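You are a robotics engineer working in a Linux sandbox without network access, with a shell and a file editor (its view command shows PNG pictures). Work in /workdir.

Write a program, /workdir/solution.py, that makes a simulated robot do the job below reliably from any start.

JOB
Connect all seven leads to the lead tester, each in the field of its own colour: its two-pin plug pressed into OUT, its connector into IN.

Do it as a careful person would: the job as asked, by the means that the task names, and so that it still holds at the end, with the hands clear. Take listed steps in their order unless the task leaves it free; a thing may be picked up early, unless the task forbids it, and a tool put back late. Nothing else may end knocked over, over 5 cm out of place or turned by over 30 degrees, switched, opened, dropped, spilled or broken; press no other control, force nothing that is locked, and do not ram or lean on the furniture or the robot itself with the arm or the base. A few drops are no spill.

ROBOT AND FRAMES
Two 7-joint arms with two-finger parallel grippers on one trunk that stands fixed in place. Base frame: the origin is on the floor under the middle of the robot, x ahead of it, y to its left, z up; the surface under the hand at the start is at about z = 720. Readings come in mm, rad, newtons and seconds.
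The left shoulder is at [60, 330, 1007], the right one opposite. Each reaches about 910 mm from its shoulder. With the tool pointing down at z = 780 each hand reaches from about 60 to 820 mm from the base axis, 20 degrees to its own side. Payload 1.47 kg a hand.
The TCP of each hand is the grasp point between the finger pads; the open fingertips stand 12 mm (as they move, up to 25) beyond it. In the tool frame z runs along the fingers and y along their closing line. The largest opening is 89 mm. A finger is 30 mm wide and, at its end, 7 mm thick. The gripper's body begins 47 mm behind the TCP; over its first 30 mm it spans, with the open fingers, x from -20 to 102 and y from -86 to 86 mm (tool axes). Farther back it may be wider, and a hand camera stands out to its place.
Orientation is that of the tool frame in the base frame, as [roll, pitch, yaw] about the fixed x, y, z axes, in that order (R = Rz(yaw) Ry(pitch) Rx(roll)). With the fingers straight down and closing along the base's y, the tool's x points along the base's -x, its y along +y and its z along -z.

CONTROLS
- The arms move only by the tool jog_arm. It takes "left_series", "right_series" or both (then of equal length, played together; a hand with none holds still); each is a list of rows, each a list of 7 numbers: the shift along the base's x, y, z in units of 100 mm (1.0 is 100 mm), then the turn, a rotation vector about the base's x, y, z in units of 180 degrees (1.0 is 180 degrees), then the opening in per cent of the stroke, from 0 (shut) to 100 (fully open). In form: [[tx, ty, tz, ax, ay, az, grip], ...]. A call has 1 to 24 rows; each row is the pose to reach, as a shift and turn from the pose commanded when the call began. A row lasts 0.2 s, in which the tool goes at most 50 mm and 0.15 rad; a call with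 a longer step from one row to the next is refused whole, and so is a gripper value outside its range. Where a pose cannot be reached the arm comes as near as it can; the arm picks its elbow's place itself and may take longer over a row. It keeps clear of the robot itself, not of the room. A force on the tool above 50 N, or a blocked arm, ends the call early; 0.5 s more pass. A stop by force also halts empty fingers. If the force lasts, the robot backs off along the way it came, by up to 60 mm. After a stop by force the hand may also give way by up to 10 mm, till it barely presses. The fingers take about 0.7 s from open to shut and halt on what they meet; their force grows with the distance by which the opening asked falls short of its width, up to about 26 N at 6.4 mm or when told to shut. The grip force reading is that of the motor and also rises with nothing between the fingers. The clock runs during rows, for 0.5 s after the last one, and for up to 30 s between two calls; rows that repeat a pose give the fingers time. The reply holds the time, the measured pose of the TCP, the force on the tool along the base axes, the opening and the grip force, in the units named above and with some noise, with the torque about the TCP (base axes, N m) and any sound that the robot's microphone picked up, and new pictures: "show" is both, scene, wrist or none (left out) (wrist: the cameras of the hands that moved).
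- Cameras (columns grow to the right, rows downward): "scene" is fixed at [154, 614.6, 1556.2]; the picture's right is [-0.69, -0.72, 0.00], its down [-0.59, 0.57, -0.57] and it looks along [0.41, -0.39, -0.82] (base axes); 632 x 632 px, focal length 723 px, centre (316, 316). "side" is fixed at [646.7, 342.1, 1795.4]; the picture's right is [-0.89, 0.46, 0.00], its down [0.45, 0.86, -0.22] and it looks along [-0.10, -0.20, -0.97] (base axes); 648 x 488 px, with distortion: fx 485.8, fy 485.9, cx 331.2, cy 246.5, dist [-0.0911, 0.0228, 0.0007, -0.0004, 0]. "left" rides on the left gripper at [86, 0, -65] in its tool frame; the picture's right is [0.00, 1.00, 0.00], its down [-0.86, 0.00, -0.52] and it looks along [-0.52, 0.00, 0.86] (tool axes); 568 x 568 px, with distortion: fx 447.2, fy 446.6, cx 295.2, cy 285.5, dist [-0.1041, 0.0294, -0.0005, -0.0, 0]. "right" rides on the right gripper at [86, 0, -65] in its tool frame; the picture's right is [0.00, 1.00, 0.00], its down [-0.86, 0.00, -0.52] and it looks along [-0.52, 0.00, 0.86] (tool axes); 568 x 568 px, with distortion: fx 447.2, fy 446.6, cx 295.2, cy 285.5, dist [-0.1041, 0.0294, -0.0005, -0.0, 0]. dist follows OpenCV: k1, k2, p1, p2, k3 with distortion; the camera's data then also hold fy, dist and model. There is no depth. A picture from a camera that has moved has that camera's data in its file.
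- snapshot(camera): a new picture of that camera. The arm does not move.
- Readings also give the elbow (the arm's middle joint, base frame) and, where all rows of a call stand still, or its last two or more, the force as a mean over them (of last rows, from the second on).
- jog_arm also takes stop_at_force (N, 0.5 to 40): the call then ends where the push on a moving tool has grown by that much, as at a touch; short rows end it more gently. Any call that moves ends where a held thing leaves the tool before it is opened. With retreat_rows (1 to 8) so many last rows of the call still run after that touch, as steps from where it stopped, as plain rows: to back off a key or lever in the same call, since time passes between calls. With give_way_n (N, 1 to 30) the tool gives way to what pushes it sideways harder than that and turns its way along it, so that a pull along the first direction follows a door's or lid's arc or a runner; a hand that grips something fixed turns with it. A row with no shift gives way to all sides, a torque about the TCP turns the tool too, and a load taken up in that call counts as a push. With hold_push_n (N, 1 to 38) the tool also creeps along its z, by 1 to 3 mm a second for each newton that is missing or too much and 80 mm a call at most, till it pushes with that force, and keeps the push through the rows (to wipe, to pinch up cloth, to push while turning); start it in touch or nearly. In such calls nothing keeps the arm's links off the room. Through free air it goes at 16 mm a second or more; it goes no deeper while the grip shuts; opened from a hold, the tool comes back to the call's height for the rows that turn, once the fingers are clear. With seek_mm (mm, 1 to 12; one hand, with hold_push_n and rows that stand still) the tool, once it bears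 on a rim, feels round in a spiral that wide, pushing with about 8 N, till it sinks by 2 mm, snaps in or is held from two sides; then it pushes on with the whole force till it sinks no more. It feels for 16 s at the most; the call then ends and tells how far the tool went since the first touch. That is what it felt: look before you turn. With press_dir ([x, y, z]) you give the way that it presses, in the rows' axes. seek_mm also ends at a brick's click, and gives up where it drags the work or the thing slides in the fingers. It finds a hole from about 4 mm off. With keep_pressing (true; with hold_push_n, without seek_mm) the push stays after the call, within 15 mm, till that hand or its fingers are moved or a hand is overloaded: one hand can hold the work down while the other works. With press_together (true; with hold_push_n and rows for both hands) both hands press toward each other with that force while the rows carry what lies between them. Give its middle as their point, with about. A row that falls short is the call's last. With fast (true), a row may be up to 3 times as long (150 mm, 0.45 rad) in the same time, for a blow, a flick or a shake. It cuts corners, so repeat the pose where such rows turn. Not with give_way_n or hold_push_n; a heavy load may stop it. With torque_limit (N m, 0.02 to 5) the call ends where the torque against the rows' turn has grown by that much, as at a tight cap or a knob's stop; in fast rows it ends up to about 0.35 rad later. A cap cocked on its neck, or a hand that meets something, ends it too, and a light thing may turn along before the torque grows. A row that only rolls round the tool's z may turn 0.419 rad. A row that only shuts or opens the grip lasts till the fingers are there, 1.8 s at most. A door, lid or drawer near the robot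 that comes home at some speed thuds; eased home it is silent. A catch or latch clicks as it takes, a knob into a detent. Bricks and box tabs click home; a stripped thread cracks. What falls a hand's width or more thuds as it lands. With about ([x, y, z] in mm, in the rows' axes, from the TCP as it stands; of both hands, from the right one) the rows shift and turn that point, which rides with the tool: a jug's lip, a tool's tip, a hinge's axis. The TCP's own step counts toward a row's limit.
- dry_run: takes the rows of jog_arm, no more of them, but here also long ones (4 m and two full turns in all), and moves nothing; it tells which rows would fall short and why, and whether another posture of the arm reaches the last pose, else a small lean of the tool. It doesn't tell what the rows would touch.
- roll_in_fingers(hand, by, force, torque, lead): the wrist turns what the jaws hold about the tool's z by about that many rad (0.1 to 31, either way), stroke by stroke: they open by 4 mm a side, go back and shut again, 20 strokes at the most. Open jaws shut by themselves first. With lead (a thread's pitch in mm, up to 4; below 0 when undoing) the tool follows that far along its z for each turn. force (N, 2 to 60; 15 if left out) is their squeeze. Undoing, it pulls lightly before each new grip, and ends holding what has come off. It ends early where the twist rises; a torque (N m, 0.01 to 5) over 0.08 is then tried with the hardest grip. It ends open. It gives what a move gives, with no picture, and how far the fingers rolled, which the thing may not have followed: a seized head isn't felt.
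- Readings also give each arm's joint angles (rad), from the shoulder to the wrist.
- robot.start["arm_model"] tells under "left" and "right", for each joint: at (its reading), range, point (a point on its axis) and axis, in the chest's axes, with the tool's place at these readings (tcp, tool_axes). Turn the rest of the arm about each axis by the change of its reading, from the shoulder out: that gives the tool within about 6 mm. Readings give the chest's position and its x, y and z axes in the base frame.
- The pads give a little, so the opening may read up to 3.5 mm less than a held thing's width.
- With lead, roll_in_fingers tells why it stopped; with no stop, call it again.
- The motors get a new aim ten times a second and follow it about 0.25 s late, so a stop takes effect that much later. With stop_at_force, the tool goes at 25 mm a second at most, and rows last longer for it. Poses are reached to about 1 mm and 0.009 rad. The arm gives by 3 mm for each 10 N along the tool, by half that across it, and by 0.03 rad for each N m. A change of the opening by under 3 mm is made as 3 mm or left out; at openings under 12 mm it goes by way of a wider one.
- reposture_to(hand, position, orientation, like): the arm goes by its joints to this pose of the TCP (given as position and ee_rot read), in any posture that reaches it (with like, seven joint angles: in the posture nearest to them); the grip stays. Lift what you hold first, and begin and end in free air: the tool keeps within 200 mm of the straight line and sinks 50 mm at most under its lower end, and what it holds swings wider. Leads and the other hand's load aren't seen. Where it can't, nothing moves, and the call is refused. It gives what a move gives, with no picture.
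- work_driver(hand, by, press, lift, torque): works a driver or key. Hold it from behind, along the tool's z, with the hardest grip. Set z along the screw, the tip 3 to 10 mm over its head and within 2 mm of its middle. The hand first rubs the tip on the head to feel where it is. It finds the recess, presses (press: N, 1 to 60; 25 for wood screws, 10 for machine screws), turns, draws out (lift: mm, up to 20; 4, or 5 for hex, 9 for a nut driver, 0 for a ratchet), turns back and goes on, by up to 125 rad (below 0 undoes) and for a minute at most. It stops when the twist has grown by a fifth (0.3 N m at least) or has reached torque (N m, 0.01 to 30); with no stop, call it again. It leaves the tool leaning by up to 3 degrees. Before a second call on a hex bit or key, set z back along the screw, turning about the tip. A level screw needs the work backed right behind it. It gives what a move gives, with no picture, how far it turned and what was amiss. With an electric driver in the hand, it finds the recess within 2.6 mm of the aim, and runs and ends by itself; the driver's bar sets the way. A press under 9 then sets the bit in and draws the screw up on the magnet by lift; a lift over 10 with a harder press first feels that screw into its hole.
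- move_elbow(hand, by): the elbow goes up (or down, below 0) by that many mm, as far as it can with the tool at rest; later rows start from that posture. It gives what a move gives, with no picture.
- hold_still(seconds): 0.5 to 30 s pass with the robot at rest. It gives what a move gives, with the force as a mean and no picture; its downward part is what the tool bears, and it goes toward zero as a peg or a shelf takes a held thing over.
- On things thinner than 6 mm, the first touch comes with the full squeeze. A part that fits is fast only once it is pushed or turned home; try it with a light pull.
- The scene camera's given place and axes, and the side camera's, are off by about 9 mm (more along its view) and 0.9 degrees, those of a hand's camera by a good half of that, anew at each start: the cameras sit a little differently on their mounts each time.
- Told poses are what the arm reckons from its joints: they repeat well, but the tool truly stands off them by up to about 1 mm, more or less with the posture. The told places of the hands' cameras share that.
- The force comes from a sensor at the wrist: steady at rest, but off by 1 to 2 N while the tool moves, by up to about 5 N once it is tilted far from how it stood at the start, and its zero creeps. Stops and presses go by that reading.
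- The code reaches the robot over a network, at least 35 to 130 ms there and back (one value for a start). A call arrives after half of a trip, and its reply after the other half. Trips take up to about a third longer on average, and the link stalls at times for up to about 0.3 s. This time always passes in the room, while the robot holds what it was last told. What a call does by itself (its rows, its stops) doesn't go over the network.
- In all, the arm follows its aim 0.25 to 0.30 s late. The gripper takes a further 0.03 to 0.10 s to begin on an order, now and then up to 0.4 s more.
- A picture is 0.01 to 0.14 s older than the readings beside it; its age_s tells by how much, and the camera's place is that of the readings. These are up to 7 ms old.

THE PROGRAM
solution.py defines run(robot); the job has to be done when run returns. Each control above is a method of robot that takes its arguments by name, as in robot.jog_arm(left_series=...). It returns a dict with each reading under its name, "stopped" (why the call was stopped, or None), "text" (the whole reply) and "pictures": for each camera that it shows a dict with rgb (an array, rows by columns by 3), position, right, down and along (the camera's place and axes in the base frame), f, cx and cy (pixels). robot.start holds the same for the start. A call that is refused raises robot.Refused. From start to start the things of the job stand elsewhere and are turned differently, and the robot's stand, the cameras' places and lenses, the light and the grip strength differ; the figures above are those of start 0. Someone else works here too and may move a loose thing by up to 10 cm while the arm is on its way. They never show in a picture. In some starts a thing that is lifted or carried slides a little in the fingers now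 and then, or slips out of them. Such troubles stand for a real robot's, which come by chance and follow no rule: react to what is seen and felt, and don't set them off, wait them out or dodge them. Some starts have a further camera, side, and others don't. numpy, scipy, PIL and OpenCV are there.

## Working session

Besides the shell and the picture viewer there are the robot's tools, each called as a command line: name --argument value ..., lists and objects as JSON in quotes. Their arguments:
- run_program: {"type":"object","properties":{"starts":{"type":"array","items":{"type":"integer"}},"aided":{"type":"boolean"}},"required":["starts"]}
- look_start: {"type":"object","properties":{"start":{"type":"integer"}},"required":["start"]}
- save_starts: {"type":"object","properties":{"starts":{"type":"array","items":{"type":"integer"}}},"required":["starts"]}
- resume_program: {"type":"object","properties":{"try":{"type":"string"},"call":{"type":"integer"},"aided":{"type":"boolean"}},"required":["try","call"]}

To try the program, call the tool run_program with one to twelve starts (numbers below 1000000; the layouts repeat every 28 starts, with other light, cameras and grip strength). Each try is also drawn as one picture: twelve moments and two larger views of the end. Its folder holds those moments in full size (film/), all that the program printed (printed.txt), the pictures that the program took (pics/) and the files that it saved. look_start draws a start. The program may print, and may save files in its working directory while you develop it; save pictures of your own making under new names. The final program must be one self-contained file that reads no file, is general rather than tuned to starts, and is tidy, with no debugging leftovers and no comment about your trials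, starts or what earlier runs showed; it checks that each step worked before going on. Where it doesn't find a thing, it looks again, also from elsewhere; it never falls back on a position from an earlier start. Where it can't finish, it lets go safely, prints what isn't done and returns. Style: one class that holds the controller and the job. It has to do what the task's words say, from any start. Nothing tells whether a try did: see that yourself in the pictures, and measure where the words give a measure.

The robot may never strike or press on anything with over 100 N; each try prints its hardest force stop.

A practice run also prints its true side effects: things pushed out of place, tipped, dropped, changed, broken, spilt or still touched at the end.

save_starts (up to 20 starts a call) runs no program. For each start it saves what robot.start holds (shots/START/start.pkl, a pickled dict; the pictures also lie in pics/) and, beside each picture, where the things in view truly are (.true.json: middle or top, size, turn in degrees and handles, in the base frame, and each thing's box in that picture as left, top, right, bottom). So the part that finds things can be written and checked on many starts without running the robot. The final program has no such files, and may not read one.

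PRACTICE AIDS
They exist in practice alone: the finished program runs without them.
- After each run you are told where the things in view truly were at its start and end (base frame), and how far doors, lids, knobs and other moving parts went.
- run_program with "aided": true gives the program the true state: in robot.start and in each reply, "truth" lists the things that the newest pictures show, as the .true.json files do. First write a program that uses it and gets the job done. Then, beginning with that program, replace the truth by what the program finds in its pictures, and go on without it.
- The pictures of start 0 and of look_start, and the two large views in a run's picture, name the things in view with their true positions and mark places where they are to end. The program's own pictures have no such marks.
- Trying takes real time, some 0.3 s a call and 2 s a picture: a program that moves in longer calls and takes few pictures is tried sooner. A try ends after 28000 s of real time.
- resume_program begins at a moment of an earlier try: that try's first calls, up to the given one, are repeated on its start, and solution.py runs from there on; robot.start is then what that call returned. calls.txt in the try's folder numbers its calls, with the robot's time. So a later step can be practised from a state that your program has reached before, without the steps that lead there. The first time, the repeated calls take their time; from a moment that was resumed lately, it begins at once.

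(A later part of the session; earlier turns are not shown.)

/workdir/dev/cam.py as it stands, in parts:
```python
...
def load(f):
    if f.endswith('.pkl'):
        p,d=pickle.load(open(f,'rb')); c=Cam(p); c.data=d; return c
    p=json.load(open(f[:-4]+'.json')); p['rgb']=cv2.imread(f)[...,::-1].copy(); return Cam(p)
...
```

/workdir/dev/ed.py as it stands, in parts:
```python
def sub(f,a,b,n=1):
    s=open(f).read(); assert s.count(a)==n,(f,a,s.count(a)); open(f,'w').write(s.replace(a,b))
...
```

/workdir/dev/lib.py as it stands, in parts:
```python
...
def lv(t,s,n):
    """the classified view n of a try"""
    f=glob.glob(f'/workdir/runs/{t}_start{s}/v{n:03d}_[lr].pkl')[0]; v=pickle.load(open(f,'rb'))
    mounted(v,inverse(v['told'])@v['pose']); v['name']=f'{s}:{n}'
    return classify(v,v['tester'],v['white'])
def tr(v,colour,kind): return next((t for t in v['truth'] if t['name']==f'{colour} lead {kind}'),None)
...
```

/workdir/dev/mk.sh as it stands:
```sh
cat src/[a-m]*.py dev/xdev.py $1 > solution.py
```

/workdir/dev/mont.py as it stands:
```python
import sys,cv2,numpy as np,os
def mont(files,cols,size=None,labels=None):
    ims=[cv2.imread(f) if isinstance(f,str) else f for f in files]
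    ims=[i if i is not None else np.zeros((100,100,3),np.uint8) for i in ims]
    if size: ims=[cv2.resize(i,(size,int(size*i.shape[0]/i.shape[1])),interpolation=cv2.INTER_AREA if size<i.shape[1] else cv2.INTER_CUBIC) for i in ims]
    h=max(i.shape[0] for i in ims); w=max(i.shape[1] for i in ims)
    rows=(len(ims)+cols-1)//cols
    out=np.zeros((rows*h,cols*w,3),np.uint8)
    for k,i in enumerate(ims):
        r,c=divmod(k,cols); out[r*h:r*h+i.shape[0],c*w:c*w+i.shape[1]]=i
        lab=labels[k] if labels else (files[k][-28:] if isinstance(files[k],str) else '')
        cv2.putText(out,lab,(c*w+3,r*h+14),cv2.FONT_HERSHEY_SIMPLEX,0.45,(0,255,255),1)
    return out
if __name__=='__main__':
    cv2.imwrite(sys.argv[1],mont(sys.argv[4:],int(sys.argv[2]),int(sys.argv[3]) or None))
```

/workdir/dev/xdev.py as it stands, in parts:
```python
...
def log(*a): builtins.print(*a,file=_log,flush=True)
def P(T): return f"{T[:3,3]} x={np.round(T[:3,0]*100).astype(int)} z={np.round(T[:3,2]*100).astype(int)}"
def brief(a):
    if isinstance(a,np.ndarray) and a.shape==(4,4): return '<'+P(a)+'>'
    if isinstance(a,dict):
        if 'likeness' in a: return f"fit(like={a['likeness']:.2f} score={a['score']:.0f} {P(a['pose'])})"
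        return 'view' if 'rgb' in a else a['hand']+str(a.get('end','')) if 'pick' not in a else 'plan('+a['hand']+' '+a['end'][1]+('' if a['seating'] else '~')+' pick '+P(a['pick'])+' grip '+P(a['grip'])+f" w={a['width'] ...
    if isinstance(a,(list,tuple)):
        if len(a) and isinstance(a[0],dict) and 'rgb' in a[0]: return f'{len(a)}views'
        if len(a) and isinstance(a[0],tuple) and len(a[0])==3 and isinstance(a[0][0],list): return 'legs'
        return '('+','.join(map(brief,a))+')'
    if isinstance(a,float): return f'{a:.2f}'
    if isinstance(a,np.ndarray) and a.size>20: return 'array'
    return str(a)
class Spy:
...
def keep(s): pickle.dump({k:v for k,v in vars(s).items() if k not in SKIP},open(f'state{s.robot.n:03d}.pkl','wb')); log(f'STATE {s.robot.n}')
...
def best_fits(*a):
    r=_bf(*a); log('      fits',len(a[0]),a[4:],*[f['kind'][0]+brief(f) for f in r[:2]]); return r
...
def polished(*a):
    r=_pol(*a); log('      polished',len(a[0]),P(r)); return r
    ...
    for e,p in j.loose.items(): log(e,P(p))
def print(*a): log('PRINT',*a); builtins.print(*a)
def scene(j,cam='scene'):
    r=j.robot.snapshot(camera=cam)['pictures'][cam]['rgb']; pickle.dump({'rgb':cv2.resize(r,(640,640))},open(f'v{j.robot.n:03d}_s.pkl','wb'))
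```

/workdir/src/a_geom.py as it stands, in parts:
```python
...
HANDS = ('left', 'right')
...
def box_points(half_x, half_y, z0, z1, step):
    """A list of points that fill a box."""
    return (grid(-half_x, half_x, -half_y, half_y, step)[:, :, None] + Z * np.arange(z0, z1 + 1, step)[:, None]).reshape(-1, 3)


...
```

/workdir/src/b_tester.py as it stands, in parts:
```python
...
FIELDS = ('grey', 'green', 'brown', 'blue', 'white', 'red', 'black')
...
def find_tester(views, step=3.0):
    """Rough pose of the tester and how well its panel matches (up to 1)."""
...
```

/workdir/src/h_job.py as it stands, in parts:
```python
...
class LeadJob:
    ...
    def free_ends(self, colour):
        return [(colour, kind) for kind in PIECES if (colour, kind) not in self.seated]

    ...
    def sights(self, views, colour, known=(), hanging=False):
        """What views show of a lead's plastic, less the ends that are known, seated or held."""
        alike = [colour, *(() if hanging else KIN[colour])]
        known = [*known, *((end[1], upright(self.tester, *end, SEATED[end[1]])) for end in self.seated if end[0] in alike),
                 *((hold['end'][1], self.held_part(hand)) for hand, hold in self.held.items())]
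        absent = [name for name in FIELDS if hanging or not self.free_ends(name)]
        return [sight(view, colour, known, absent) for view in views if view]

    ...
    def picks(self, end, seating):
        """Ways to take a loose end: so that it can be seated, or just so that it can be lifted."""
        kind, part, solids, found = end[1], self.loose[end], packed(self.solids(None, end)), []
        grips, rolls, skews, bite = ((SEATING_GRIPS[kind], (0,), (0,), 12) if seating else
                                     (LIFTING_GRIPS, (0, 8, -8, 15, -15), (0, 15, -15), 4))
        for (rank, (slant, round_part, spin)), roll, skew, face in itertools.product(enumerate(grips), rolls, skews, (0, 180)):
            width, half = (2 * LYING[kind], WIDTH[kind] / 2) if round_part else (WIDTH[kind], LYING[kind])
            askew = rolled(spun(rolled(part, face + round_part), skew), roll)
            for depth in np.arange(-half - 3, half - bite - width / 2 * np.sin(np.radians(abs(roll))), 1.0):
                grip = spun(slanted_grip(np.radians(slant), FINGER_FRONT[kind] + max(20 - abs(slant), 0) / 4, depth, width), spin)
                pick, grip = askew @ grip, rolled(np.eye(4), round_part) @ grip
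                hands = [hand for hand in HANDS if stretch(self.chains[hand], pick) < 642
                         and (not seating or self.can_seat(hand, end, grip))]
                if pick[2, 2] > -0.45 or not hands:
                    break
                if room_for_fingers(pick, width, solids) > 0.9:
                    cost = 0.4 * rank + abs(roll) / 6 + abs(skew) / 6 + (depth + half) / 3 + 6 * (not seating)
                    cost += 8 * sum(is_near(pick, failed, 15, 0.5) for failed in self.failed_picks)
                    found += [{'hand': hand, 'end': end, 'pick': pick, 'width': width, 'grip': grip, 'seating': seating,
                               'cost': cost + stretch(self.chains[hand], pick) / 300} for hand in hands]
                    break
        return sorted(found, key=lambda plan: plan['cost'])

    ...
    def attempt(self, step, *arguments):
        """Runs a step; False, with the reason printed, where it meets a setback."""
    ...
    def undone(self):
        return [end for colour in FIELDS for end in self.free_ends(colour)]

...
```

```bash
cd /workdir; cat dev/ed.py; cat dev/trace.py; cat dev/sum.py; cat dev/sg.py; cat dev/ins.py; cat dev/hang.py; cat dev/vm.py; cat dev/lib.py; ls runs | tail -8
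```

```text
def sub(f,a,b,n=1):
    s=open(f).read(); assert s.count(a)==n,(f,a,s.count(a)); open(f,'w').write(s.replace(a,b))
J='/workdir/src/h_job.py'; C='/workdir/src/c_arm.py'; G='/workdir/src/g_grips.py'; S='/workdir/src/e_see.py'; R='/workdir/src/f_room.py'; T='/workdir/src/b_tester.py'
traced(LeadJob,'locate','aim','press_in','advance','take_stock','inspect','see_hanging','present','gather','put_down','pull_out','let_go','plough','shift_grip','grip','catch','close_in','look_closely','check_tester')
import sys,glob,re,os
for d in sorted(glob.glob(f'/workdir/runs/{sys.argv[1]}_start*'),key=lambda d:int(d.split('start')[1])):
    if not os.path.exists(d+'/log.txt'): print(d,'no log'); continue
    L=open(d+'/log.txt').read().split('\n'); out=[]; n=0; last=''; cur=''
    for l in L:
        m=re.match(r'\s+#(\d+) ',l)
        if m: n=int(m[1])
        m=re.search(r't=(\d+) real=\S+/(\d+)',l)
        if m: last=f'sim {m[1]} real {m[2]}'
        if l.startswith('>advance') and cur!=l: cur=l; out.append(f' | {l.split()[1]}@{n}')
        if l.startswith('>aim'): m=re.search(r'plan\((\w)\w+ (\w)\w+(~?)',l); out.append(' '+m[1].upper()+m[2]+m[3]+('t' if re.search('w=1[45]',l) else ''))
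        if l.startswith('>catch'): out.append(' ^')
        if l.startswith('>present'): out.append('p')
        if l.startswith('>locate'): out.append(' loc')
        if l.startswith('>put_down'): out.append(' down'+l.split()[1][0].upper())
        if l.startswith('>pull_out'): out.append(' PULL')
        if l.startswith('>plough'): out.append(' plough')
        if l.startswith('>shift_grip'): out.append(' shift')
        if l.startswith('>let_go') and len(out) and out[-1].endswith(']'): out.append(' AFRESH')
        if l.startswith('PRINT') and 'setback:' in l: out.append(f' [{n}:'+l.split('setback: ')[1].replace('stopped in row','row')[:60]+']')
        if 'first touch' in l and 'heard: snap' not in l: out.append(f' <nosnap {n}>')
        if 'heard: snap' in l: out.append('+')
        elif 'heard:' in l: out.append(f" <{n} {l.split('heard: ')[1][:12]}>")
        if l.startswith('>inspect'): out.append(' INSPECT')
        if l.startswith('Traceback'): out.append(' CRASH')
        if l.startswith('END'): out.append(' '+l)
    s=''.join(out); s=re.sub(r'( \[\d+:the hands cannot get at it\]){2,}',r'\1*',s)
    print(os.path.basename(d),last,n,'calls',s[:int(os.environ.get('W',1500))],'\n')
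# sg.py TRY START from to  -- compact log segment
import sys,re,os
t,s,a,b=sys.argv[1],sys.argv[2],int(sys.argv[3]),int(sys.argv[4]); n=0; gap={}; out=[]; lastlook=''
def r0(txt): return re.sub(r'(-?\d+\.\d*)',lambda m:str(round(float(m[1]))),txt)
for l in open(f'/workdir/runs/{t}_start{s}/log.txt'):
    m=re.match(r'\s+#(\d+) ',l)
    if m: n=int(m[1])
    if not a<=n<=b: continue
    l=re.sub(r" hardest press of base, trunk or arm so far: \d+ N","",l.strip()); l=re.sub(r' stops so far: \d+, the hardest at \d+ N','',l)
    if re.match(r'STATE|<(aim|advance|grip|see_hanging <)|>(grip|advance|see_hanging)|PRINT',l) or ' hold t=' in l: continue
    m=re.match(r'#(\d+) (\w+) (\w) n=(\d+) t=\S+ real=\S+ p=\[(.*?)\] F=\[(.*?)\] gap=(\S+) q=\[(.*?)\](.*)',l)
    if m:
        F=[float(x) for x in m[6].split(',')]; g=float(m[7]); h=m[3]
        x=f"{m[1]}{'' if m[2]=='jog' else m[2]}{h}({(m[5] if os.environ.get('P') else r0(m[5])).replace(' ','')})"
        if max(map(abs,F))>2.5: x+=f"F{r0(m[6]).replace(' ','')}"
        if abs(g-gap.get(h,0))>0.45 and g<85: x+=f'g{g}'
        gap[h]=g
        if os.environ.get('Q'): x+='q'+re.sub(r'(-?\d+\.\d*)',lambda m:'%.2f'%float(m[1]),m[8]).replace(' ','')
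        e=m[9].strip(); e=re.sub(r'; the commanded pose.*','',e).replace('the force on the tool changed by as much as was asked','touch').replace('stopped in row','row')
        out.append(' '+x+(' «'+e[:int(os.environ.get('E',130))]+'»' if e else ''))
    elif ' look ' in l:
        w=l.split(); tr=r0(' '.join(w[3:])).replace(', ',',').replace(' yaw ',' y').replace(' tilt ',' t').replace('plug:','P').replace('connector:','C')
        out.append(f' {w[0][1:]}LOOK{w[2][0]}'+('' if tr==lastlook else ' '+tr+';')); lastlook=tr
    else:
        l=re.sub(r'\s+',' ',l).replace('[ ','[').replace(' ]',']')
        if l.startswith('fits'): l=re.sub(r',fit\(.*','',l); l=re.sub(r"fits \d \('\w+', '(\w)\w+'\)",r'fit\1',l).replace('(fit(','(')
        out.append('\n'+l[:int(os.environ.get('W',170))])
print(''.join(out))
import sys,glob,re
for d in sorted(glob.glob(f'/workdir/runs/{sys.argv[1]}_start*')):
    L=open(d+'/log.txt').read().split('\n'); c=''; pre=None
    for i,l in enumerate(L):
        if l.startswith('>advance'): c=l.split()[1]
        if 'first touch' in l or 'heard: snap' in l:
            g=lambda s,k:[float(x) for x in re.search(k+r'=\[([^]]*)\]',s)[1].split(',')]
            p0,p1=g(L[i-1],' p'),g(l,' p'); t=lambda s:int(re.search(r' t=(\d+)',s)[1])
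            print(d[-6:],c,l.split()[0],l.split()[2],'F0',g(L[i-1],'F'),'d',[round(a-b,1) for a,b in zip(p1,p0)],'F',g(l,'F'),re.search(r'gap=(\S+)',l)[1],t(l)-t(L[i-1]),'s','SNAP' if 'snap' in l else '')
# hanging fits against the truth, and what the catch and the seat gave
import sys,glob,re,numpy as np
for d in sorted(sum([glob.glob(f'/workdir/runs/{t}_start*') for t in sys.argv[1:]],[])):
    L=open(d+'/log.txt').read().split('\n'); tr={}; n=0; pend=None; col=''
    for l in L:
        m=re.match(r'\s+#(\d+) ',l)
        if m: n=int(m[1])
        if l.startswith('>advance'): col=l.split()[1]
        if ' look ' in l:
            for k,c,y,t in re.findall(r'(plug|connector):\[(.*?)\] yaw (\S+) tilt (\S+)',l): tr[k]=(np.array(eval(c)),float(y),t)
        if l.startswith('>see_hanging'): kind=l.split(',')[1][:-1]
        m=re.match(r'\s+fits 2 .*?\(fit\(like=(\S+)',l)
        if m: like=m[1]
        m=re.match(r'<see_hanging <\[(.*?)\] x=\[(.*?)\] z=\[(.*?)\]',l)
        if m:
            p,x,z=(np.array(list(map(float,g.split()))) for g in m.groups()); c,y,t=tr.get(kind,(p*0,0,"?"))
            tilt=np.degrees(np.arctan2(np.hypot(*x[:2]),-x[2])); az=(np.degrees(np.arctan2(z[1],z[0]))+90-y+90)%180-90
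            pend=f"{d[-10:]} {n} {col} {kind[0]} like {like} err {np.round(p-c).astype(int)} tilt {tilt:.0f}/{t} roll err {az:.0f}"; k2=kind
        if pend and l.startswith('>grip'): st=1
        if pend and l.startswith('>present'): pend=None
        m=re.search(r'gap=(\S+)',l)
        if pend and m and 'gap' not in pend and float(m[1])<32: pend+=f' gap {m[1]}'
        if pend and l.startswith('>press_in'): pr=True
        if pend and ' look ' in l and prev.startswith('>press_in') and k2 in tr and tr[k2][0][2]<820 and tr[k2][0][2]>790: print(pend,'seat tilt',tr[k2][2]); pend=None
        if pend and l.startswith(('>put_down','>recover')): print(pend,'-'); pend=None
        prev=l
import sys; sys.path.insert(0,'/workdir/dev')
import pickle,glob,os,cv2,numpy as np
from mont import mont
cols,size=int(sys.argv[1]),int(sys.argv[2]); fs=[];names=[]
for a in sys.argv[3:]:
    if ':' in a: t,s=a.split(':'); d=f'/workdir/runs/{t}_start{s}'; allf=sorted(glob.glob(d+'/v*.pkl'),key=lambda f:int(os.path.basename(f)[1:].split('_')[0])); num=[int(os.path.basename(f)[1:].split('_')[0]) for f in allf]; continue
    if '-' in a: lo,hi=map(int,a.split('-')); sel=[f for f,n in zip(allf,num) if lo<=n<=hi]
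    else: sel=[[f for f,n in zip(allf,num) if n<=int(a)][-1]]
    fs+=sel; names+=[s+':'+os.path.basename(f)[1:-4] for f in sel]
def im(f):
    a=pickle.load(open(f,'rb'))['rgb']; return (255*(a/255.)**0.8).astype(np.uint8)[...,::-1].copy()
cv2.imwrite('/workdir/view/a.png',mont([im(f) for f in fs],cols,size,names))
import pickle,glob,sys,os,json
for f in sorted(glob.glob('/workdir/src/[a-m]*.py')): exec(compile(open(f).read(),f,'exec'))
sys.path.insert(0,'/workdir/dev')
from mont import mont
CAMT=pose([86,0,-65],np.array([[0,1,0],[-0.8572,0,-0.515],[-0.515,0,0.8572]]).T)
def startview(s,h):
    d=pickle.load(open(f'/workdir/shots/{s}/start.pkl','rb'))
    return make_view(d['pictures'][h],h,pose(d[h+'_position'],Rotation.from_euler('xyz',d[h+'_ee_rot']).as_matrix()),d[h+'_finger_gap'],np.eye(4))
def convert(v,m):
    if 'dist' not in v: return mounted(v,m)
    t=v['told']; p={'rgb':v['rgb'],'position':t[:3,3],'right':t[:3,0],'down':t[:3,1],'along':t[:3,2],'f':v['f'][0],'fy':v['f'][1],'cx':v['c'][0],'cy':v['c'][1],'dist':v['dist']}
    w=make_view(p,v['hand'],v['tool'],v['gap'],m); w['truth']=v.get('truth'); w['name']=v['name']; return w
def save(f,rgb): cv2.imwrite(f,np.ascontiguousarray(rgb[...,::-1]))
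np.set_printoptions(precision=2,suppress=True,linewidth=200)
def loadrun(d,cal=None):
    T,m=pickle.load(open((cal or d)+'/cal.pkl','rb')); vs=[]
    for f in sorted(glob.glob(d+'/v*.pkl')):
        v=pickle.load(open(f,'rb')); v['name']=os.path.basename(f)[:-4]
        if v['hand'] in HANDS: vs.append(convert(v,m[v['hand']]))
    return T,vs
def truthpose(v,colour,kind):
    tr={t['name']:t for t in v['truth']}
    t=tr.get(f'{colour} lead {kind}')
    if t is None: return None
    a=np.radians(t['yaw']+90); d=np.array([np.cos(a),np.sin(a),0])
    if d@(np.array(t['centre'])-tr[colour+' lead']['centre'])<0: a+=np.pi
    return flat_pose(t['centre'][0],t['centre'][1],720+LYING[kind],a)
def partmask(v,T,kind,k=1,org=(0,0),shape=None):
    m=np.zeros(shape or (640*k,640*k),np.uint8)
    for sec,sq,off,mat in PIECES[kind]:
        for a,b in zip(sec[:-1],sec[1:]):
            an=np.linspace(0,2*np.pi,33); r=np.stack([np.cos(an),np.sin(an)],1); r/=np.linalg.norm(r,sq,axis=1,keepdims=True)
            p=np.vstack([np.c_[np.full(33,s[0]),r[:,0]*s[1]+off,r[:,1]*s[2]] for s in (a,b)])
            px=(project(v['pose'],apply(T,p))-org+0.5)*k-0.5
            cv2.fillConvexPoly(m,cv2.convexHull(np.round(px).astype(np.int32)),2 if mat=='brass' else 1)
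    return m
def crop(v,T,kind,size=300,img=None,half=45,line=True):
    c=project(v['pose'],T[:3,3]); r=int(half*447/np.linalg.norm(T[:3,3]-v['pose'][:3,3])); k=4
    org=np.round(c-r); src=v['rgb'] if img is None else img
    im=cv2.warpAffine(src,np.array([[k,0,-org[0]*k+(k-1)/2],[0,k,-org[1]*k+(k-1)/2]]),(2*r*k,2*r*k),flags=cv2.INTER_CUBIC)
    if img is None: im=(255*(im/255.)**0.75).astype(np.uint8)
    if line:
        m=partmask(v,T,kind,k,org,im.shape[:2]); cs,_=cv2.findContours((m>0).astype(np.uint8),cv2.RETR_LIST,cv2.CHAIN_APPROX_NONE)
        cv2.drawContours(im,cs,-1,(255,255,0),max(1,int(2*r*k/size*0.8)))
    return cv2.resize(im,(size,size),interpolation=cv2.INTER_AREA)
def tiles(ims,cols,f='/workdir/view/a.png'):
    while len(ims)%cols: ims.append(np.zeros_like(ims[0]))
    save(f,np.vstack([np.hstack(ims[i:i+cols]) for i in range(0,len(ims),cols)]))
def prep(d,cal=None,calviews=slice(8,16)):
    T,vs=loadrun(d,cal); cv=loadrun(cal)[1] if cal else vs[calviews]
    for h in HANDS:
        w=np.median(sum([panel_white(v,T) for v in cv if v['hand']==h],[]),0)
        for v in vs:
            if v['hand']==h: v['white']=w
    return T,vs
PAL={'grey':(150,150,150),'green':(0,200,0),'brown':(140,70,20),'blue':(40,80,255),'white':(255,255,255),'red':(255,0,0),'black':(0,0,0)}
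def labels(v,T):
    out=np.zeros(v['rgb'].shape,np.float32)+(70,100,90)
    for c in FIELDS:
        e=sight(cl(v,T),c)['maps']; a=np.clip(e[...,:1]*0.5+0.5,0,1)*(e[...,:1]!=0); out=out*(1-a)+a*PAL[c]
    a=np.clip(e[...,1:],0,1); out=out*(1-a)+a*(255,220,0)
    return out.astype(np.uint8)
def perr(P,Q):
    D=inverse(Q)@P
    if D[2,2]<0: D=D@pose(axes=turn(X*np.pi))
    return np.r_[D[:3,3],np.degrees(turn_vector(D))]

def cl(v,T): return v if 'evidence' in v else classify(v,T,v['white'])
def lv(t,s,n):
    """the classified view n of a try"""
    f=glob.glob(f'/workdir/runs/{t}_start{s}/v{n:03d}_[lr].pkl')[0]; v=pickle.load(open(f,'rb'))
    mounted(v,inverse(v['told'])@v['pose']); v['name']=f'{s}:{n}'
    return classify(v,v['tester'],v['white'])
def tr(v,colour,kind): return next((t for t in v['truth'] if t['name']==f'{colour} lead {kind}'),None)
def evim(v,colour,known=()):
    m=sight(v,colour,known)['maps']; im=np.zeros((640,640,3),np.uint8)
    im[...,1]=np.clip(m[...,0],0,1)*255; im[...,0]=np.clip(-m[...,0],0,1)*110; im[...,2]=np.clip(m[...,1],0,1)*255; return im
024_start0
024_start1
024_start2
024_start3
025_start0
025_start1
025_start2
025_start3
```

```bash
cd /workdir; cat src/b_tester.py
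```

```text
# ---------------------------------------------------------------- the tester
# Its frame lies on its top at the middle field's OUT: x away from the IN row, y along the row.

FIELDS = ('grey', 'green', 'brown', 'blue', 'white', 'red', 'black')
FIELD_PAINT = {'grey': (150, 150, 152), 'green': (50, 135, 70), 'brown': (110, 62, 42), 'blue': (50, 95, 180),
               'white': (235, 235, 230), 'red': (195, 45, 42), 'black': (42, 42, 45)}
PITCH = 48.0
IN_ROW = -56.0
PIN_OFFSET = 9.5
TESTER_HEIGHT = 55.0
TESTER_NEAR, TESTER_FAR, TESTER_END = -82.0, 34.0, 178.0


def socket_place(colour, kind):
    return np.array([0.0 if kind == 'plug' else IN_ROW, PITCH * (FIELDS.index(colour) - 3), 0.0])


def opening_places():
    """Middles of the 21 openings: per field the two holes of OUT, then IN."""
    return np.array([socket_place(colour, kind) + side * PIN_OFFSET * Y for colour in FIELDS
                     for kind, side in (('plug', -1), ('plug', 1), ('connector', 0))])


OPENINGS = opening_places()


def panel_picture(points):
    """Colours of the tester's top at points of its frame."""
    x, y = points[..., 0], points[..., 1]
    index = np.clip(np.round(y / PITCH) + 3, 0, 6).astype(int)
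    side = np.abs(y - PITCH * (index - 3))
    out = np.full(x.shape + (3,), 205.0, np.float32)
    field = (side < 21.5) & (x > -75) & (x < 18.5)
    out[field] = np.array([FIELD_PAINT[c] for c in FIELDS])[index[field]]
    out[((side < 17) & (np.abs(x) < 10)) | ((side < 14) & (np.abs(x - IN_ROW) < 9))] = 215
    out[(np.hypot(side - PIN_OFFSET, x) < 2.65) | ((side < 9) & (np.abs(x - IN_ROW) < 4.75))] = 30
    return out


def contrast(rgb):
    """Brightness and two colour differences, on a logarithmic scale."""
    r, g, b = np.moveaxis(np.log(rgb.astype(np.float32) + 12), -1, 0)
    return np.stack([(r + g + b) / 3, r - g, b - (r + g) / 2], -1)


def find_tester(views, step=3.0):
    """Rough pose of the tester and how well its panel matches (up to 1)."""
    plane = grid(250, 980, -480, 640, step) + Z * (TABLE + TESTER_HEIGHT)
    top, weight = np.zeros(plane.shape, np.float32), np.zeros(plane.shape[:2], np.float32)
    for view in views:
        pixels = project(view['pose'], plane)
        seen = open_sight(view, pixels) / np.linalg.norm(plane - view['pose'][:3, 3], axis=-1).astype(np.float32)
        better = seen > weight
        top[better] = sample(contrast(cv2.GaussianBlur(view['rgb'], (0, 0), 1.2)), pixels)[better]
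        weight = np.maximum(weight, seen)
    top[weight == 0] = np.median(top[weight > 0], axis=0)
    top -= cv2.GaussianBlur(top, (0, 0), 30 / step)
    patch = grid(-150, 150, -201, 201, step)
    middle = X * (TESTER_NEAR + TESTER_FAR) / 2
    best = (-1.0, None)
    for yaw in np.radians(np.arange(-40, 41, 2.0)):
        local = patch @ turn(Z * yaw) + middle
        mask = ((np.abs(local[..., 0] - middle[0]) < 54) & (np.abs(local[..., 1]) < 174)).astype(np.float32)
        model = cv2.GaussianBlur(contrast(panel_picture(local)), (0, 0), 0.6)
        model = (model - model[mask > 0].mean(0)) * mask[..., None]
        power = cv2.matchTemplate((top ** 2).sum(-1), mask, cv2.TM_CCORR)
        score = cv2.matchTemplate(top, model, cv2.TM_CCORR) / np.sqrt((power + 20) * (model ** 2).sum())
        at, height = peak(score)
        if height > best[0]:
            place = plane[0, 0] - patch[0, 0] + np.append(at * step, 0)
            best = (height, pose(place, turn(Z * yaw)) @ pose(-middle))
    return best[1], best[0]


def opening_template(half_x, half_y, step, is_pocket):
    fine = grid(-half_x - step * 0.375, half_x + step * 0.375, -half_y - step * 0.375, half_y + step * 0.375, step / 4)
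    x, y = fine[..., 0], fine[..., 1]
    dark = (np.abs(x) < 4.75) & (np.abs(y) < 9) if is_pocket else np.hypot(x, y) < 2.65
    return cv2.GaussianBlur(cv2.resize(1 - dark.astype(np.float32), None, fx=0.25, fy=0.25,
                                       interpolation=cv2.INTER_AREA), (0, 0), 0.5 / step)


def see_openings(view, tester, reach):
    """Indices and pixels of the openings that show unhidden within reach (mm) of where they are expected."""
    step = 0.25
    grey = cv2.cvtColor(view['rgb'], cv2.COLOR_RGB2GRAY).astype(np.float32)
    found = {}
    for is_pocket, half_x, half_y in ((False, 5.5, 5.5), (True, 7.5, 12.0)):
        template = opening_template(half_x, half_y, step, is_pocket)
        patch = grid(-half_x - reach, half_x + reach, -half_y - reach, half_y + reach, step)
        for index, place in enumerate(OPENINGS):
            if (index % 3 == 2) != is_pocket:
                continue
            corners = project(view['pose'], apply(tester, place + grid(-6, 6, -6, 6, 12)))
            if not open_sight(view, corners).all():
                continue
            image = sample(grey, project(view['pose'], apply(tester, place + patch)))
            at, height = peak(cv2.matchTemplate(image, template, cv2.TM_CCOEFF_NORMED))
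            offset = np.append(at * step - reach, 0)
            if height > 0.85 and np.abs(offset).max() < reach - step:
                found[index] = project(view['pose'], apply(tester, place + offset))
    order = sorted(found)
    return np.array(order, int), np.array([found[k] for k in order]).reshape(-1, 2)


def fit_tester(view, tester, indices, pixels, freedom):
    """The tester's pose that explains the seen openings; freedom: how far each of its 6 values may stray."""
    def misfit(six):
        moved = tester @ small_move(six * freedom)
        return np.append((project(view['pose'], apply(moved, OPENINGS[indices])) - pixels).ravel() / 0.3, six)
    fit = least_squares(misfit, np.zeros(6), loss='soft_l1')
    errors = np.linalg.norm(fit.fun[:-6].reshape(-1, 2), axis=1) * 0.3
    return tester @ small_move(fit.x * freedom), errors


def track_tester(view, tester, reach=8.0):
    """The tester's pose in one view and the openings that agree with it, or None."""
    for reach, freedom in ((reach, (9, 9, 2, 0.005, 0.005, 0.04)), (2.5, (3, 3, 3, 0.01, 0.01, 0.02))):
        indices, pixels = see_openings(view, tester, reach)
        if len(indices) < 3:
            return None
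        tester, errors = fit_tester(view, tester, indices, pixels, np.array(freedom))
    good = errors < 1.5
    return (tester, indices[good], pixels[good]) if good.sum() >= 3 else None


def calibrate(sightings, tester):
    """Fit the cameras' mounts and the tester's pose to sightings: (view, indices, pixels)."""
    mount_spread = np.array([5, 5, 5, 0.01, 0.01, 0.01])
    arm_spread = np.array([0.4, 0.4, 0.4, 0.001, 0.001, 0.001])

    def unpack(values):
        found = flat_pose(*(tester[:2, 3] + values[:2]), TABLE + TESTER_HEIGHT + values[2] * 3,
                          yaw_of(tester) + values[3] * 0.01)
        return found, {hand: small_move(values[4 + 6 * k:10 + 6 * k] * mount_spread) for k, hand in enumerate(HANDS)}

    def misfit(values):
        found, mounts = unpack(values)
        out = [values[2:3], values[4:]]
        for (view, indices, pixels), stray in zip(sightings, values[16:].reshape(-1, 6)):
            camera = view['told'] @ mounts[view['hand']] @ small_move(stray * arm_spread)
            out.append((project(camera, apply(found, OPENINGS[indices])) - pixels).ravel() / 0.3)
        return np.concatenate(out)

    return unpack(least_squares(misfit, np.zeros(16 + 6 * len(sightings)), loss='soft_l1', f_scale=2.0).x)
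```

```bash
cd /workdir; cat > /tmp/e.py <<'E'
exec(open('/workdir/dev/ed.py').read())
sub(J,"(0, 15, -15), 4))","(0, 15, -15), 3))")
sub('/workdir/dev/xdev.py',"def print(*a): log('PRINT',*a); builtins.print(*a)","def print(*a): log('PRINT',*a)")
E
python /tmp/e.py
cat > dev/full.py <<'E'
CAP=800
class Cap(Exception): pass
_con=LeadJob.connect
def connect(s,colour):
    todo=s.free_ends(colour); _con(s,colour)
    if todo: scene(s)
LeadJob.connect=connect
_adv=LeadJob.advance
def advance(s,colour):
    if s.robot.n>CAP: raise Cap()
    return _adv(s,colour)
LeadJob.advance=advance
def run(robot):
    j=LeadJob(Spy(robot))
    try:
        for c in FIELDS: j.connect(c)
        j.attempt(j.inspect)
        for h in HANDS: j.attempt(j.park,h)
    except Cap: scene(j); log('CAP')
    except Exception: log(traceback.format_exc())
    keep(j); log('END',j.undone())
E
cat > /tmp/t.py <<'E'
import sys; sys.path.insert(0,'/workdir/dev')
from lib import *
import re,time
t,s='025',0
L=open(f'/workdir/runs/{t}_start{s}/log.txt').read().split('\n')
# first hanging pair
i=next(k for k,l in enumerate(L) if l.startswith('>see_hanging')); print(L[i])
ns=[int(re.match(r'\s+#(\d+)',l)[1]) for l in L[i:i+40] if ' look ' in l][:2]; print(ns)
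views=[lv(t,s,n) for n in ns]
class R: start=pickle.load(open('/workdir/shots/0/start.pkl','rb'))
j=LeadJob(R); j.tester=views[0]['tester']
colour,kind=re.search(r'\((\w+),(\w+)\)',L[i]).groups()
t0=time.time(); si=j.sights(views,colour,hanging=True); tt=tr(views[1],colour,kind); print(tt)
f=best_fits(si,[kind],box_points(110,130,-50,110,5)+tt['centre'],2,'hanging'); print([(x['likeness'],x['pose'][:3,3]) for x in f],time.time()-t0)
print(polished(si,kind,f[0]['pose'])[:3,3],time.time()-t0)
t0=time.time(); print(find_tester(views)[1],time.time()-t0)
E
python /tmp/t.py; sh dev/mk.sh dev/full.py; python -c "import solution" ; rm -f log.txt; df -h /workdir | tail -1; du -sh runs
```

```text
>see_hanging right (grey,connector)
[80, 81]
None
/dev/vda        252G  8.9G   73G  11% /
7.3G	runsTraceback (most recent call last):
  File "/tmp/t.py", line 14, in <module>
    f=best_fits(si,[kind],box_points(110,130,-50,110,5)+tt['centre'],2,'hanging'); print([(x['likeness'],x['pose'][:3,3]) for x in f],time.time()-t0)
                                                        ~~^^^^^^^^^^
TypeError: 'NoneType' object is not subscriptable
```

```bash
cd /workdir; sed -i "s/tt=tr(views\[1\],colour,kind); print(tt)/tt=tr(views[1],colour,kind) or tr(views[0],colour,kind) or {'centre':j.hanging_place('left')}; print(tt)/" /tmp/t.py; python /tmp/t.py; grep -m3 -A3 '>see_hanging' runs/025_start0/log.txt | cut -c1-150 | head -5; grep -m1 '<see_hanging' runs/025_start0/log.txt
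```

```text
>see_hanging right (grey,connector)
[80, 81]
{'centre': array([409.06,  60.  , 805.  ])}
[(np.float64(0.6484594707804097), array([391.47,  54.64, 813.23]))] 0.48162031173706055
[392.18  54.98 811.92] 0.6466469764709473
0.8079823851585388 0.49993085861206055
>see_hanging right (grey,connector)
    #69 rep r n=0 t=129 real=2.1/110 p=[309.1, 41.6, 1027.9] F=[0.5, -0.4, -0.8] gap=88.9 q=[0.714, -0.34, 0.34, 2.299, -0.194, 0.876, -1.689]
    #70 jog r n=1 t=130 real=0.7/110 p=[308.9, 40.5, 994.3] F=[0.1, -0.5, -0.4] gap=88.9 q=[0.707, -0.316, 0.346, 2.374, -0.208, 0.777, -1.66]
    #74 hold t=138 real=3.3
--
<see_hanging <[391.3  54.6 813.3] x=[   1   -8 -100] z=[-93 -38   2]> [14.4s]
```

run_program --starts '[0,1,2,3,4,5,6,7]' --aided true

```text
start 0: the program ran to its end; ended at 116 s after 81 calls; force stops 0; side effects: grey lead plug is still touched; picture: runs/026_start0/film.png
truly, at the start (base frame, mm): black lead middle [629.0, -224.0, 723.0]; black lead plug middle [604.0, -115.0, 727.0], turned 0.0 degrees; black lead connector middle [656.0, -117.0, 727.0], turned 0.0 degrees; red lead middle [720.0, 462.0, 723.0]; red lead plug middle [767.0, 360.0, 727.0], turned -142.0 degrees; red lead connector middle [806.0, 393.0, 727.0], turned -142.0 degrees; white lead middle [477.0, -208.0, 723.0]; white lead plug middle [449.0, -100.0, 727.0], turned 1.0 degrees; white lead connector middle [501.0, -101.0, 727.0], turned 1.0 degrees; blue lead middle [368.0, 503.0, 723.0]; blue lead plug middle [403.0, 397.0, 727.0], turned -148.0 degrees; blue lead connector middle [447.0, 426.0, 727.0], turned -148.0 degrees; brown lead middle [802.0, 78.0, 723.0]; brown lead plug middle [758.0, 181.0, 727.0], turned 10.0 degrees; brown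 lead connector middle [809.0, 188.0, 727.0], turned 10.0 degrees; green lead middle [695.0, 386.0, 723.0]
truly, at the end (base frame, mm): black lead middle [629.0, -224.0, 723.0]; black lead plug middle [604.0, -115.0, 727.0], turned 0.0 degrees; black lead connector middle [656.0, -117.0, 727.0], turned 0.0 degrees; red lead middle [720.0, 462.0, 723.0]; red lead plug middle [767.0, 360.0, 727.0], turned -142.0 degrees; red lead connector middle [806.0, 393.0, 727.0], turned -142.0 degrees; white lead middle [474.0, -209.0, 723.0]; white lead plug middle [448.0, -100.0, 727.0], turned 2.0 degrees; white lead connector middle [476.0, -104.0, 727.0], turned 14.0 degrees; blue lead middle [368.0, 503.0, 723.0]; blue lead plug middle [403.0, 397.0, 727.0], turned -148.0 degrees; blue lead connector middle [447.0, 426.0, 727.0], turned -148.0 degrees; brown lead middle [802.0, 78.0, 723.0]; brown lead plug middle [758.0, 181.0, 727.0], turned 10.0 degrees; brown lead connector middle [809.0, 188.0, 727.0], turned 10.0 degrees; green lead middle [695.0, 386.0, 723.0]

start 1: the program ran to its end; ended at 112 s after 67 calls; force stops 0; side effects: grey lead connector is still touched; picture: runs/026_start1/film.png
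truly, at the start (base frame, mm): black lead middle [721.0, -104.0, 723.0]; black lead plug middle [715.0, -4.0, 727.0], turned 5.0 degrees; black lead connector middle [767.0, -1.0, 727.0], turned 5.0 degrees; red lead middle [796.0, 397.0, 723.0]; red lead plug middle [804.0, 285.0, 727.0], turned -163.0 degrees; red lead connector middle [853.0, 302.0, 727.0], turned -163.0 degrees; white lead middle [460.0, -197.0, 723.0]; white lead plug middle [388.0, -112.0, 727.0], turned 27.0 degrees; white lead connector middle [436.0, -90.0, 727.0], turned 27.0 degrees; blue lead middle [562.0, 534.0, 723.0]; blue lead plug middle [496.0, 444.0, 727.0], turned 157.0 degrees; blue lead connector middle [545.0, 425.0, 727.0], turned 157.0 degrees; brown lead middle [715.0, 179.0, 723.0]; brown lead plug middle [676.0, 284.0, 727.0], turned 7.0 degrees; brown lead connector middle [728.0, 288.0, 727.0], turned 7.0 degrees; green lead middle [670.0, 510.0, 723.0]
truly, at the end (base frame, mm): black lead middle [719.0, -104.0, 723.0]; black lead plug middle [716.0, -5.0, 727.0], turned 3.0 degrees; black lead connector middle [767.0, -1.0, 727.0], turned 6.0 degrees; red lead middle [796.0, 397.0, 723.0]; red lead plug middle [804.0, 285.0, 727.0], turned -163.0 degrees; red lead connector middle [853.0, 302.0, 727.0], turned -163.0 degrees; white lead middle [460.0, -197.0, 723.0]; white lead plug middle [388.0, -112.0, 727.0], turned 27.0 degrees; white lead connector middle [436.0, -90.0, 727.0], turned 27.0 degrees; blue lead middle [562.0, 534.0, 723.0]; blue lead plug middle [496.0, 444.0, 727.0], turned 157.0 degrees; blue lead connector middle [545.0, 425.0, 727.0], turned 157.0 degrees; brown lead middle [715.0, 179.0, 723.0]; brown lead plug middle [676.0, 284.0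, 727.0], turned 7.0 degrees; brown lead connector middle [728.0, 288.0, 727.0], turned 7.0 degrees; green lead middle [670.0, 510.0, 723.0]

start 2: the program ran to its end; ended at 116 s after 70 calls; force stops 0; side effects: grey lead connector is still touched; picture: runs/026_start2/film.png
truly, at the start (base frame, mm): black lead middle [632.0, -274.0, 724.0]; black lead plug middle [604.0, -165.0, 727.0], turned 0.0 degrees; black lead connector middle [659.0, -168.0, 728.0], turned 2.0 degrees; red lead middle [808.0, 397.0, 723.0]; red lead plug middle [766.0, 292.0, 727.0], turned 172.0 degrees; red lead connector middle [818.0, 287.0, 727.0], turned 172.0 degrees; white lead middle [551.0, -256.0, 723.0]; white lead plug middle [498.0, -158.0, 727.0], turned 15.0 degrees; white lead connector middle [549.0, -146.0, 727.0], turned 15.0 degrees; blue lead middle [557.0, 473.0, 723.0]; blue lead plug middle [496.0, 379.0, 727.0], turned 161.0 degrees; blue lead connector middle [546.0, 363.0, 727.0], turned 161.0 degrees; brown lead middle [789.0, 23.0, 723.0]; brown lead plug middle [745.0, 126.0, 727.0], turned 10.0 degrees; brown lead connector middle [797.0, 133.0, 727.0], turned 10.0 degrees; green lead middle [676.0, 407.0, 723.0]
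truly, at the end (base frame, mm): black lead middle [441.0, -180.0, 728.0]; black lead plug middle [585.0, -164.0, 728.0], turned 108.0 degrees; black lead connector middle [387.0, -47.0, 727.0], turned -170.0 degrees; red lead middle [808.0, 397.0, 723.0]; red lead plug middle [766.0, 292.0, 727.0], turned 172.0 degrees; red lead connector middle [818.0, 287.0, 727.0], turned 172.0 degrees; white lead middle [550.0, -256.0, 723.0]; white lead plug middle [498.0, -158.0, 727.0], turned 15.0 degrees; white lead connector middle [547.0, -145.0, 727.0], turned 13.0 degrees; blue lead middle [557.0, 473.0, 723.0]; blue lead plug middle [496.0, 379.0, 727.0], turned 161.0 degrees; blue lead connector middle [546.0, 363.0, 727.0], turned 161.0 degrees; brown lead middle [789.0, 23.0, 723.0]; brown lead plug middle [745.0, 126.0, 727.0], turned 10.0 degrees; brown lead connector middle [797.0, 133.0, 727.0], turned 10.0 degrees; green lead middle [676.0, 407.0, 723.0]

start 3: the program ran to its end; ended at 100 s after 59 calls; force stops 0; side effects: grey lead connector is still touched; picture: runs/026_start3/film.png
truly, at the start (base frame, mm): black lead middle [680.0, -324.0, 723.0]; black lead plug middle [654.0, -215.0, 727.0], turned 0.0 degrees; black lead connector middle [706.0, -217.0, 727.0], turned 0.0 degrees; red lead middle [878.0, 385.0, 723.0]; red lead plug middle [830.0, 283.0, 727.0], turned 168.0 degrees; red lead connector middle [881.0, 274.0, 727.0], turned 168.0 degrees; white lead middle [488.0, -241.0, 723.0]; white lead plug middle [493.0, -129.0, 727.0], turned -16.0 degrees; white lead connector middle [543.0, -146.0, 727.0], turned -16.0 degrees; blue lead middle [530.0, 419.0, 723.0]; blue lead plug middle [502.0, 311.0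, 727.0], turned 178.0 degrees; blue lead connector middle [554.0, 312.0, 727.0], turned 178.0 degrees; brown lead middle [750.0, 73.0, 723.0]; brown lead plug middle [753.0, 185.0, 727.0], turned -15.0 degrees; brown lead connector middle [803.0, 170.0, 727.0], turned -15.0 degrees; green lead middle [736.0, 374.0, 723.0]
truly, at the end (base frame, mm): black lead middle [679.0, -324.0, 723.0]; black lead plug middle [654.0, -215.0, 727.0], turned 0.0 degrees; black lead connector middle [705.0, -217.0, 727.0], turned -2.0 degrees; red lead middle [878.0, 385.0, 723.0]; red lead plug middle [830.0, 283.0, 727.0], turned 168.0 degrees; red lead connector middle [881.0, 274.0, 727.0], turned 168.0 degrees; white lead middle [488.0, -241.0, 723.0]; white lead plug middle [493.0, -129.0, 727.0], turned -16.0 degrees; white lead connector middle [543.0, -146.0, 727.0], turned -16.0 degrees; blue lead middle [530.0, 419.0, 723.0]; blue lead plug middle [502.0, 311.0, 727.0], turned 178.0 degrees; blue lead connector middle [554.0, 312.0, 727.0], turned 178.0 degrees; brown lead middle [750.0, 73.0, 723.0]; brown lead plug middle [753.0, 185.0, 727.0], turned -15.0 degrees; brown lead connector middle [803.0, 170.0, 727.0], turned -15.0 degrees; green lead middle [736.0, 374.0, 723.0]

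start 4: the program ran to its end; ended at 122 s after 70 calls; force stops 0; side effects: grey lead connector is still touched; picture: runs/026_start4/film.png
truly, at the start (base frame, mm): black lead middle [630.0, -374.0, 723.0]; black lead plug middle [604.0, -265.0, 727.0], turned 0.0 degrees; black lead connector middle [656.0, -267.0, 727.0], turned 0.0 degrees; red lead middle [767.0, 304.0, 723.0]; red lead plug middle [789.0, 194.0, 727.0], turned -155.0 degrees; red lead connector middle [835.0, 217.0, 727.0], turned -155.0 degrees; white lead middle [432.0, -352.0, 723.0]; white lead plug middle [393.0, -248.0, 727.0], turned 7.0 degrees; white lead connector middle [445.0, -243.0, 727.0], turned 7.0 degrees; blue lead middle [424.0, 304.0, 723.0]; blue lead plug middle [430.0, 192.0, 727.0], turned -164.0 degrees; blue lead connector middle [479.0, 209.0, 727.0], turned -164.0 degrees; brown lead middle [829.0, -133.0, 723.0]; brown lead plug middle [784.0, -30.0, 727.0], turned 10.0 degrees; brown lead connector middle [836.0, -23.0, 727.0], turned 10.0 degrees; green lead middle [550.0, 344.0, 723.0]
truly, at the end (base frame, mm): black lead middle [630.0, -374.0, 723.0]; black lead plug middle [604.0, -265.0, 727.0], turned 0.0 degrees; black lead connector middle [656.0, -267.0, 727.0], turned 0.0 degrees; red lead middle [767.0, 304.0, 723.0]; red lead plug middle [789.0, 194.0, 727.0], turned -155.0 degrees; red lead connector middle [835.0, 217.0, 727.0], turned -155.0 degrees; white lead middle [432.0, -352.0, 723.0]; white lead plug middle [393.0, -248.0, 727.0], turned 7.0 degrees; white lead connector middle [445.0, -243.0, 727.0], turned 7.0 degrees; blue lead middle [424.0, 304.0, 723.0]; blue lead plug middle [430.0, 192.0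, 727.0], turned -164.0 degrees; blue lead connector middle [479.0, 209.0, 727.0], turned -164.0 degrees; brown lead middle [829.0, -133.0, 723.0]; brown lead plug middle [784.0, -30.0, 727.0], turned 10.0 degrees; brown lead connector middle [836.0, -23.0, 727.0], turned 10.0 degrees; green lead middle [550.0, 344.0, 723.0]

start 5: the program ran to its end; ended at 153 s after 111 calls; force stops 0; side effects: grey lead connector is still touched; picture: runs/026_start5/film.png
truly, at the start (base frame, mm): black lead middle [782.0, -166.0, 723.0]; black lead plug middle [718.0, -74.0, 727.0], turned 22.0 degrees; black lead connector middle [767.0, -57.0, 727.0], turned 22.0 degrees; red lead middle [773.0, 397.0, 723.0]; red lead plug middle [724.0, 295.0, 727.0], turned 168.0 degrees; red lead connector middle [776.0, 286.0, 727.0], turned 168.0 degrees; white lead middle [375.0, -267.0, 723.0]; white lead plug middle [389.0, -156.0, 727.0], turned -20.0 degrees; white lead connector middle [437.0, -175.0, 727.0], turned -20.0 degrees; blue lead middle [519.0, 461.0, 723.0]; blue lead plug middle [499.0, 351.0, 727.0], turned -177.0 degrees; blue lead connector middle [551.0, 356.0, 727.0], turned -177.0 degrees; brown lead middle [817.0, 18.0, 723.0]; brown lead plug middle [740.0, 100.0, 727.0], turned 30.0 degrees; brown lead connector middle [786.0, 124.0, 727.0], turned 30.0 degrees; green lead middle [612.0, 488.0, 723.0]
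truly, at the end (base frame, mm): black lead middle [782.0, -165.0, 723.0]; black lead plug middle [718.0, -73.0, 727.0], turned 19.0 degrees; black lead connector middle [769.0, -57.0, 727.0], turned 25.0 degrees; red lead middle [773.0, 397.0, 723.0]; red lead plug middle [724.0, 295.0, 727.0], turned 168.0 degrees; red lead connector middle [776.0, 286.0, 727.0], turned 168.0 degrees; white lead middle [375.0, -267.0, 723.0]; white lead plug middle [389.0, -156.0, 727.0], turned -20.0 degrees; white lead connector middle [437.0, -175.0, 727.0], turned -20.0 degrees; blue lead middle [519.0, 461.0, 723.0]; blue lead plug middle [499.0, 351.0, 727.0], turned -177.0 degrees; blue lead connector middle [551.0, 356.0, 727.0], turned -177.0 degrees; brown lead middle [817.0, 18.0, 723.0]; brown lead plug middle [740.0, 100.0, 727.0], turned 30.0 degrees; brown lead connector middle [786.0, 124.0, 727.0], turned 30.0 degrees; green lead middle [612.0, 488.0, 723.0]

start 6: the program ran to its end; ended at 115 s after 69 calls; force stops 0; side effects: grey lead connector is still touched; picture: runs/026_start6/film.png
truly, at the start (base frame, mm): black lead middle [725.0, -159.0, 723.0]; black lead plug middle [701.0, -50.0, 727.0], turned -1.0 degrees; black lead connector middle [755.0, -54.0, 728.0], turned -1.0 degrees; red lead middle [796.0, 343.0, 723.0]; red lead plug middle [807.0, 231.0, 727.0], turned -161.0 degrees; red lead connector middle [855.0, 250.0, 727.0], turned -161.0 degrees; white lead middle [399.0, -165.0, 723.0]; white lead plug middle [401.0, -54.0, 727.0], turned -14.0 degrees; white lead connector middle [451.0, -68.0, 727.0], turned -14.0 degrees; blue lead middle [504.0, 373.0, 723.0]; blue lead plug middle [426.0, 293.0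, 727.0], turned 149.0 degrees; blue lead connector middle [471.0, 268.0, 727.0], turned 149.0 degrees; brown lead middle [765.0, 43.0, 723.0]; brown lead plug middle [739.0, 152.0, 727.0], turned 0.0 degrees; brown lead connector middle [791.0, 149.0, 727.0], turned 0.0 degrees; green lead middle [712.0, 370.0, 723.0]
truly, at the end (base frame, mm): black lead middle [726.0, -160.0, 723.0]; black lead plug middle [701.0, -50.0, 727.0], turned -1.0 degrees; black lead connector middle [755.0, -54.0, 728.0], turned 2.0 degrees; red lead middle [796.0, 343.0, 723.0]; red lead plug middle [807.0, 231.0, 727.0], turned -161.0 degrees; red lead connector middle [855.0, 250.0, 727.0], turned -161.0 degrees; white lead middle [399.0, -165.0, 723.0]; white lead plug middle [401.0, -54.0, 727.0], turned -14.0 degrees; white lead connector middle [451.0, -68.0, 727.0], turned -14.0 degrees; blue lead middle [504.0, 373.0, 723.0]; blue lead plug middle [426.0, 293.0, 727.0], turned 149.0 degrees; blue lead connector middle [471.0, 268.0, 727.0], turned 149.0 degrees; brown lead middle [765.0, 43.0, 723.0]; brown lead plug middle [739.0, 152.0, 727.0], turned 0.0 degrees; brown lead connector middle [791.0, 149.0, 727.0], turned 0.0 degrees; green lead middle [712.0, 370.0, 723.0]

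start 7: the program ran to its end; ended at 102 s after 64 calls; force stops 0; side effects: grey lead connector is still touched; picture: runs/026_start7/film.png
truly, at the start (base frame, mm): black lead middle [698.0, -157.0, 726.0]; black lead plug middle [727.0, -51.0, 727.0], turned -25.0 degrees; black lead connector middle [773.0, -75.0, 727.0], turned -25.0 degrees; red lead middle [698.0, 436.0, 723.0]; red lead plug middle [736.0, 330.0, 727.0], turned -147.0 degrees; red lead connector middle [778.0, 360.0, 727.0], turned -147.0 degrees; white lead middle [442.0, -250.0, 723.0]; white lead plug middle [413.0, -142.0, 727.0], turned 2.0 degrees; white lead connector middle [465.0, -142.0, 727.0], turned 2.0 degrees; blue lead middle [399.0, 446.0, 723.0]; blue lead plug middle [382.0, 336.0, 727.0], turned -175.0 degrees; blue lead connector middle [434.0, 342.0, 727.0], turned -175.0 degrees; brown lead middle [763.0, 109.0, 723.0]; brown lead plug middle [748.0, 220.0, 727.0], turned -5.0 degrees; brown lead connector middle [799.0, 213.0, 727.0], turned -5.0 degrees; green lead middle [507.0, 430.0, 723.0]
truly, at the end (base frame, mm): black lead middle [674.0, -150.0, 724.0]; black lead plug middle [725.0, -51.0, 727.0], turned -32.0 degrees; black lead connector middle [761.0, -85.0, 727.0], turned -35.0 degrees; red lead middle [698.0, 436.0, 723.0]; red lead plug middle [736.0, 330.0, 727.0], turned -147.0 degrees; red lead connector middle [778.0, 360.0, 727.0], turned -147.0 degrees; white lead middle [442.0, -250.0, 723.0]; white lead plug middle [413.0, -142.0, 727.0], turned 2.0 degrees; white lead connector middle [465.0, -142.0, 727.0], turned 2.0 degrees; blue lead middle [399.0, 446.0, 723.0]; blue lead plug middle [382.0, 336.0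, 727.0], turned -175.0 degrees; blue lead connector middle [434.0, 342.0, 727.0], turned -175.0 degrees; brown lead middle [763.0, 109.0, 723.0]; brown lead plug middle [748.0, 220.0, 727.0], turned -5.0 degrees; brown lead connector middle [799.0, 213.0, 727.0], turned -5.0 degrees; green lead middle [507.0, 430.0, 723.0]
```

```bash
cd /workdir; tail -15 runs/026_start0/log.txt | cut -c1-200
```

```text
    if r is not None: log(f'<{name}',brief(r),f'[{time.time()-t:.1f}s]')
                                     ~~~~~^^^
  File "solution.py", line 1836, in brief
    return '('+','.join(map(brief,a))+')'
               ~~~~~~~~^^^^^^^^^^^^^^
  File "solution.py", line 1836, in brief
    return '('+','.join(map(brief,a))+')'
               ~~~~~~~~^^^^^^^^^^^^^^
  File "solution.py", line 1832, in brief
    return 'view' if 'rgb' in a else a['hand']+str(a.get('end','')) if 'pick' not in a else 'plan('+a['hand']+' '+a['end'][1]+('' if a['seating'] else '~')+' pick '+P(a['pick'])+' grip '+P(a['grip'])+
                                     ~^^^^^^^^
KeyError: 'hand'

STATE 81
END [('grey', 'plug'), ('grey', 'connector'), ('green', 'plug'), ('green', 'connector'), ('brown', 'plug'), ('brown', 'connector'), ('blue', 'plug'), ('blue', 'connector'), ('white', 'plug'), ('white'
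```

```bash
cd /workdir; cat > /tmp/e.py <<'E'
exec(open('/workdir/dev/ed.py').read())
X='/workdir/dev/xdev.py'
sub(X,"    if isinstance(a,dict):\n","    if isinstance(a,dict):\n        if 'maps' in a: return 's'\n")
sub(X,"def brief(a):","def brief(a):\n    try: return brief0(a)\n    except Exception: return '?'\ndef brief0(a):")
E
python /tmp/e.py; sh dev/mk.sh dev/full.py; rm -rf runs/00* runs/01[0-5]*
```

```text
(no output)
```

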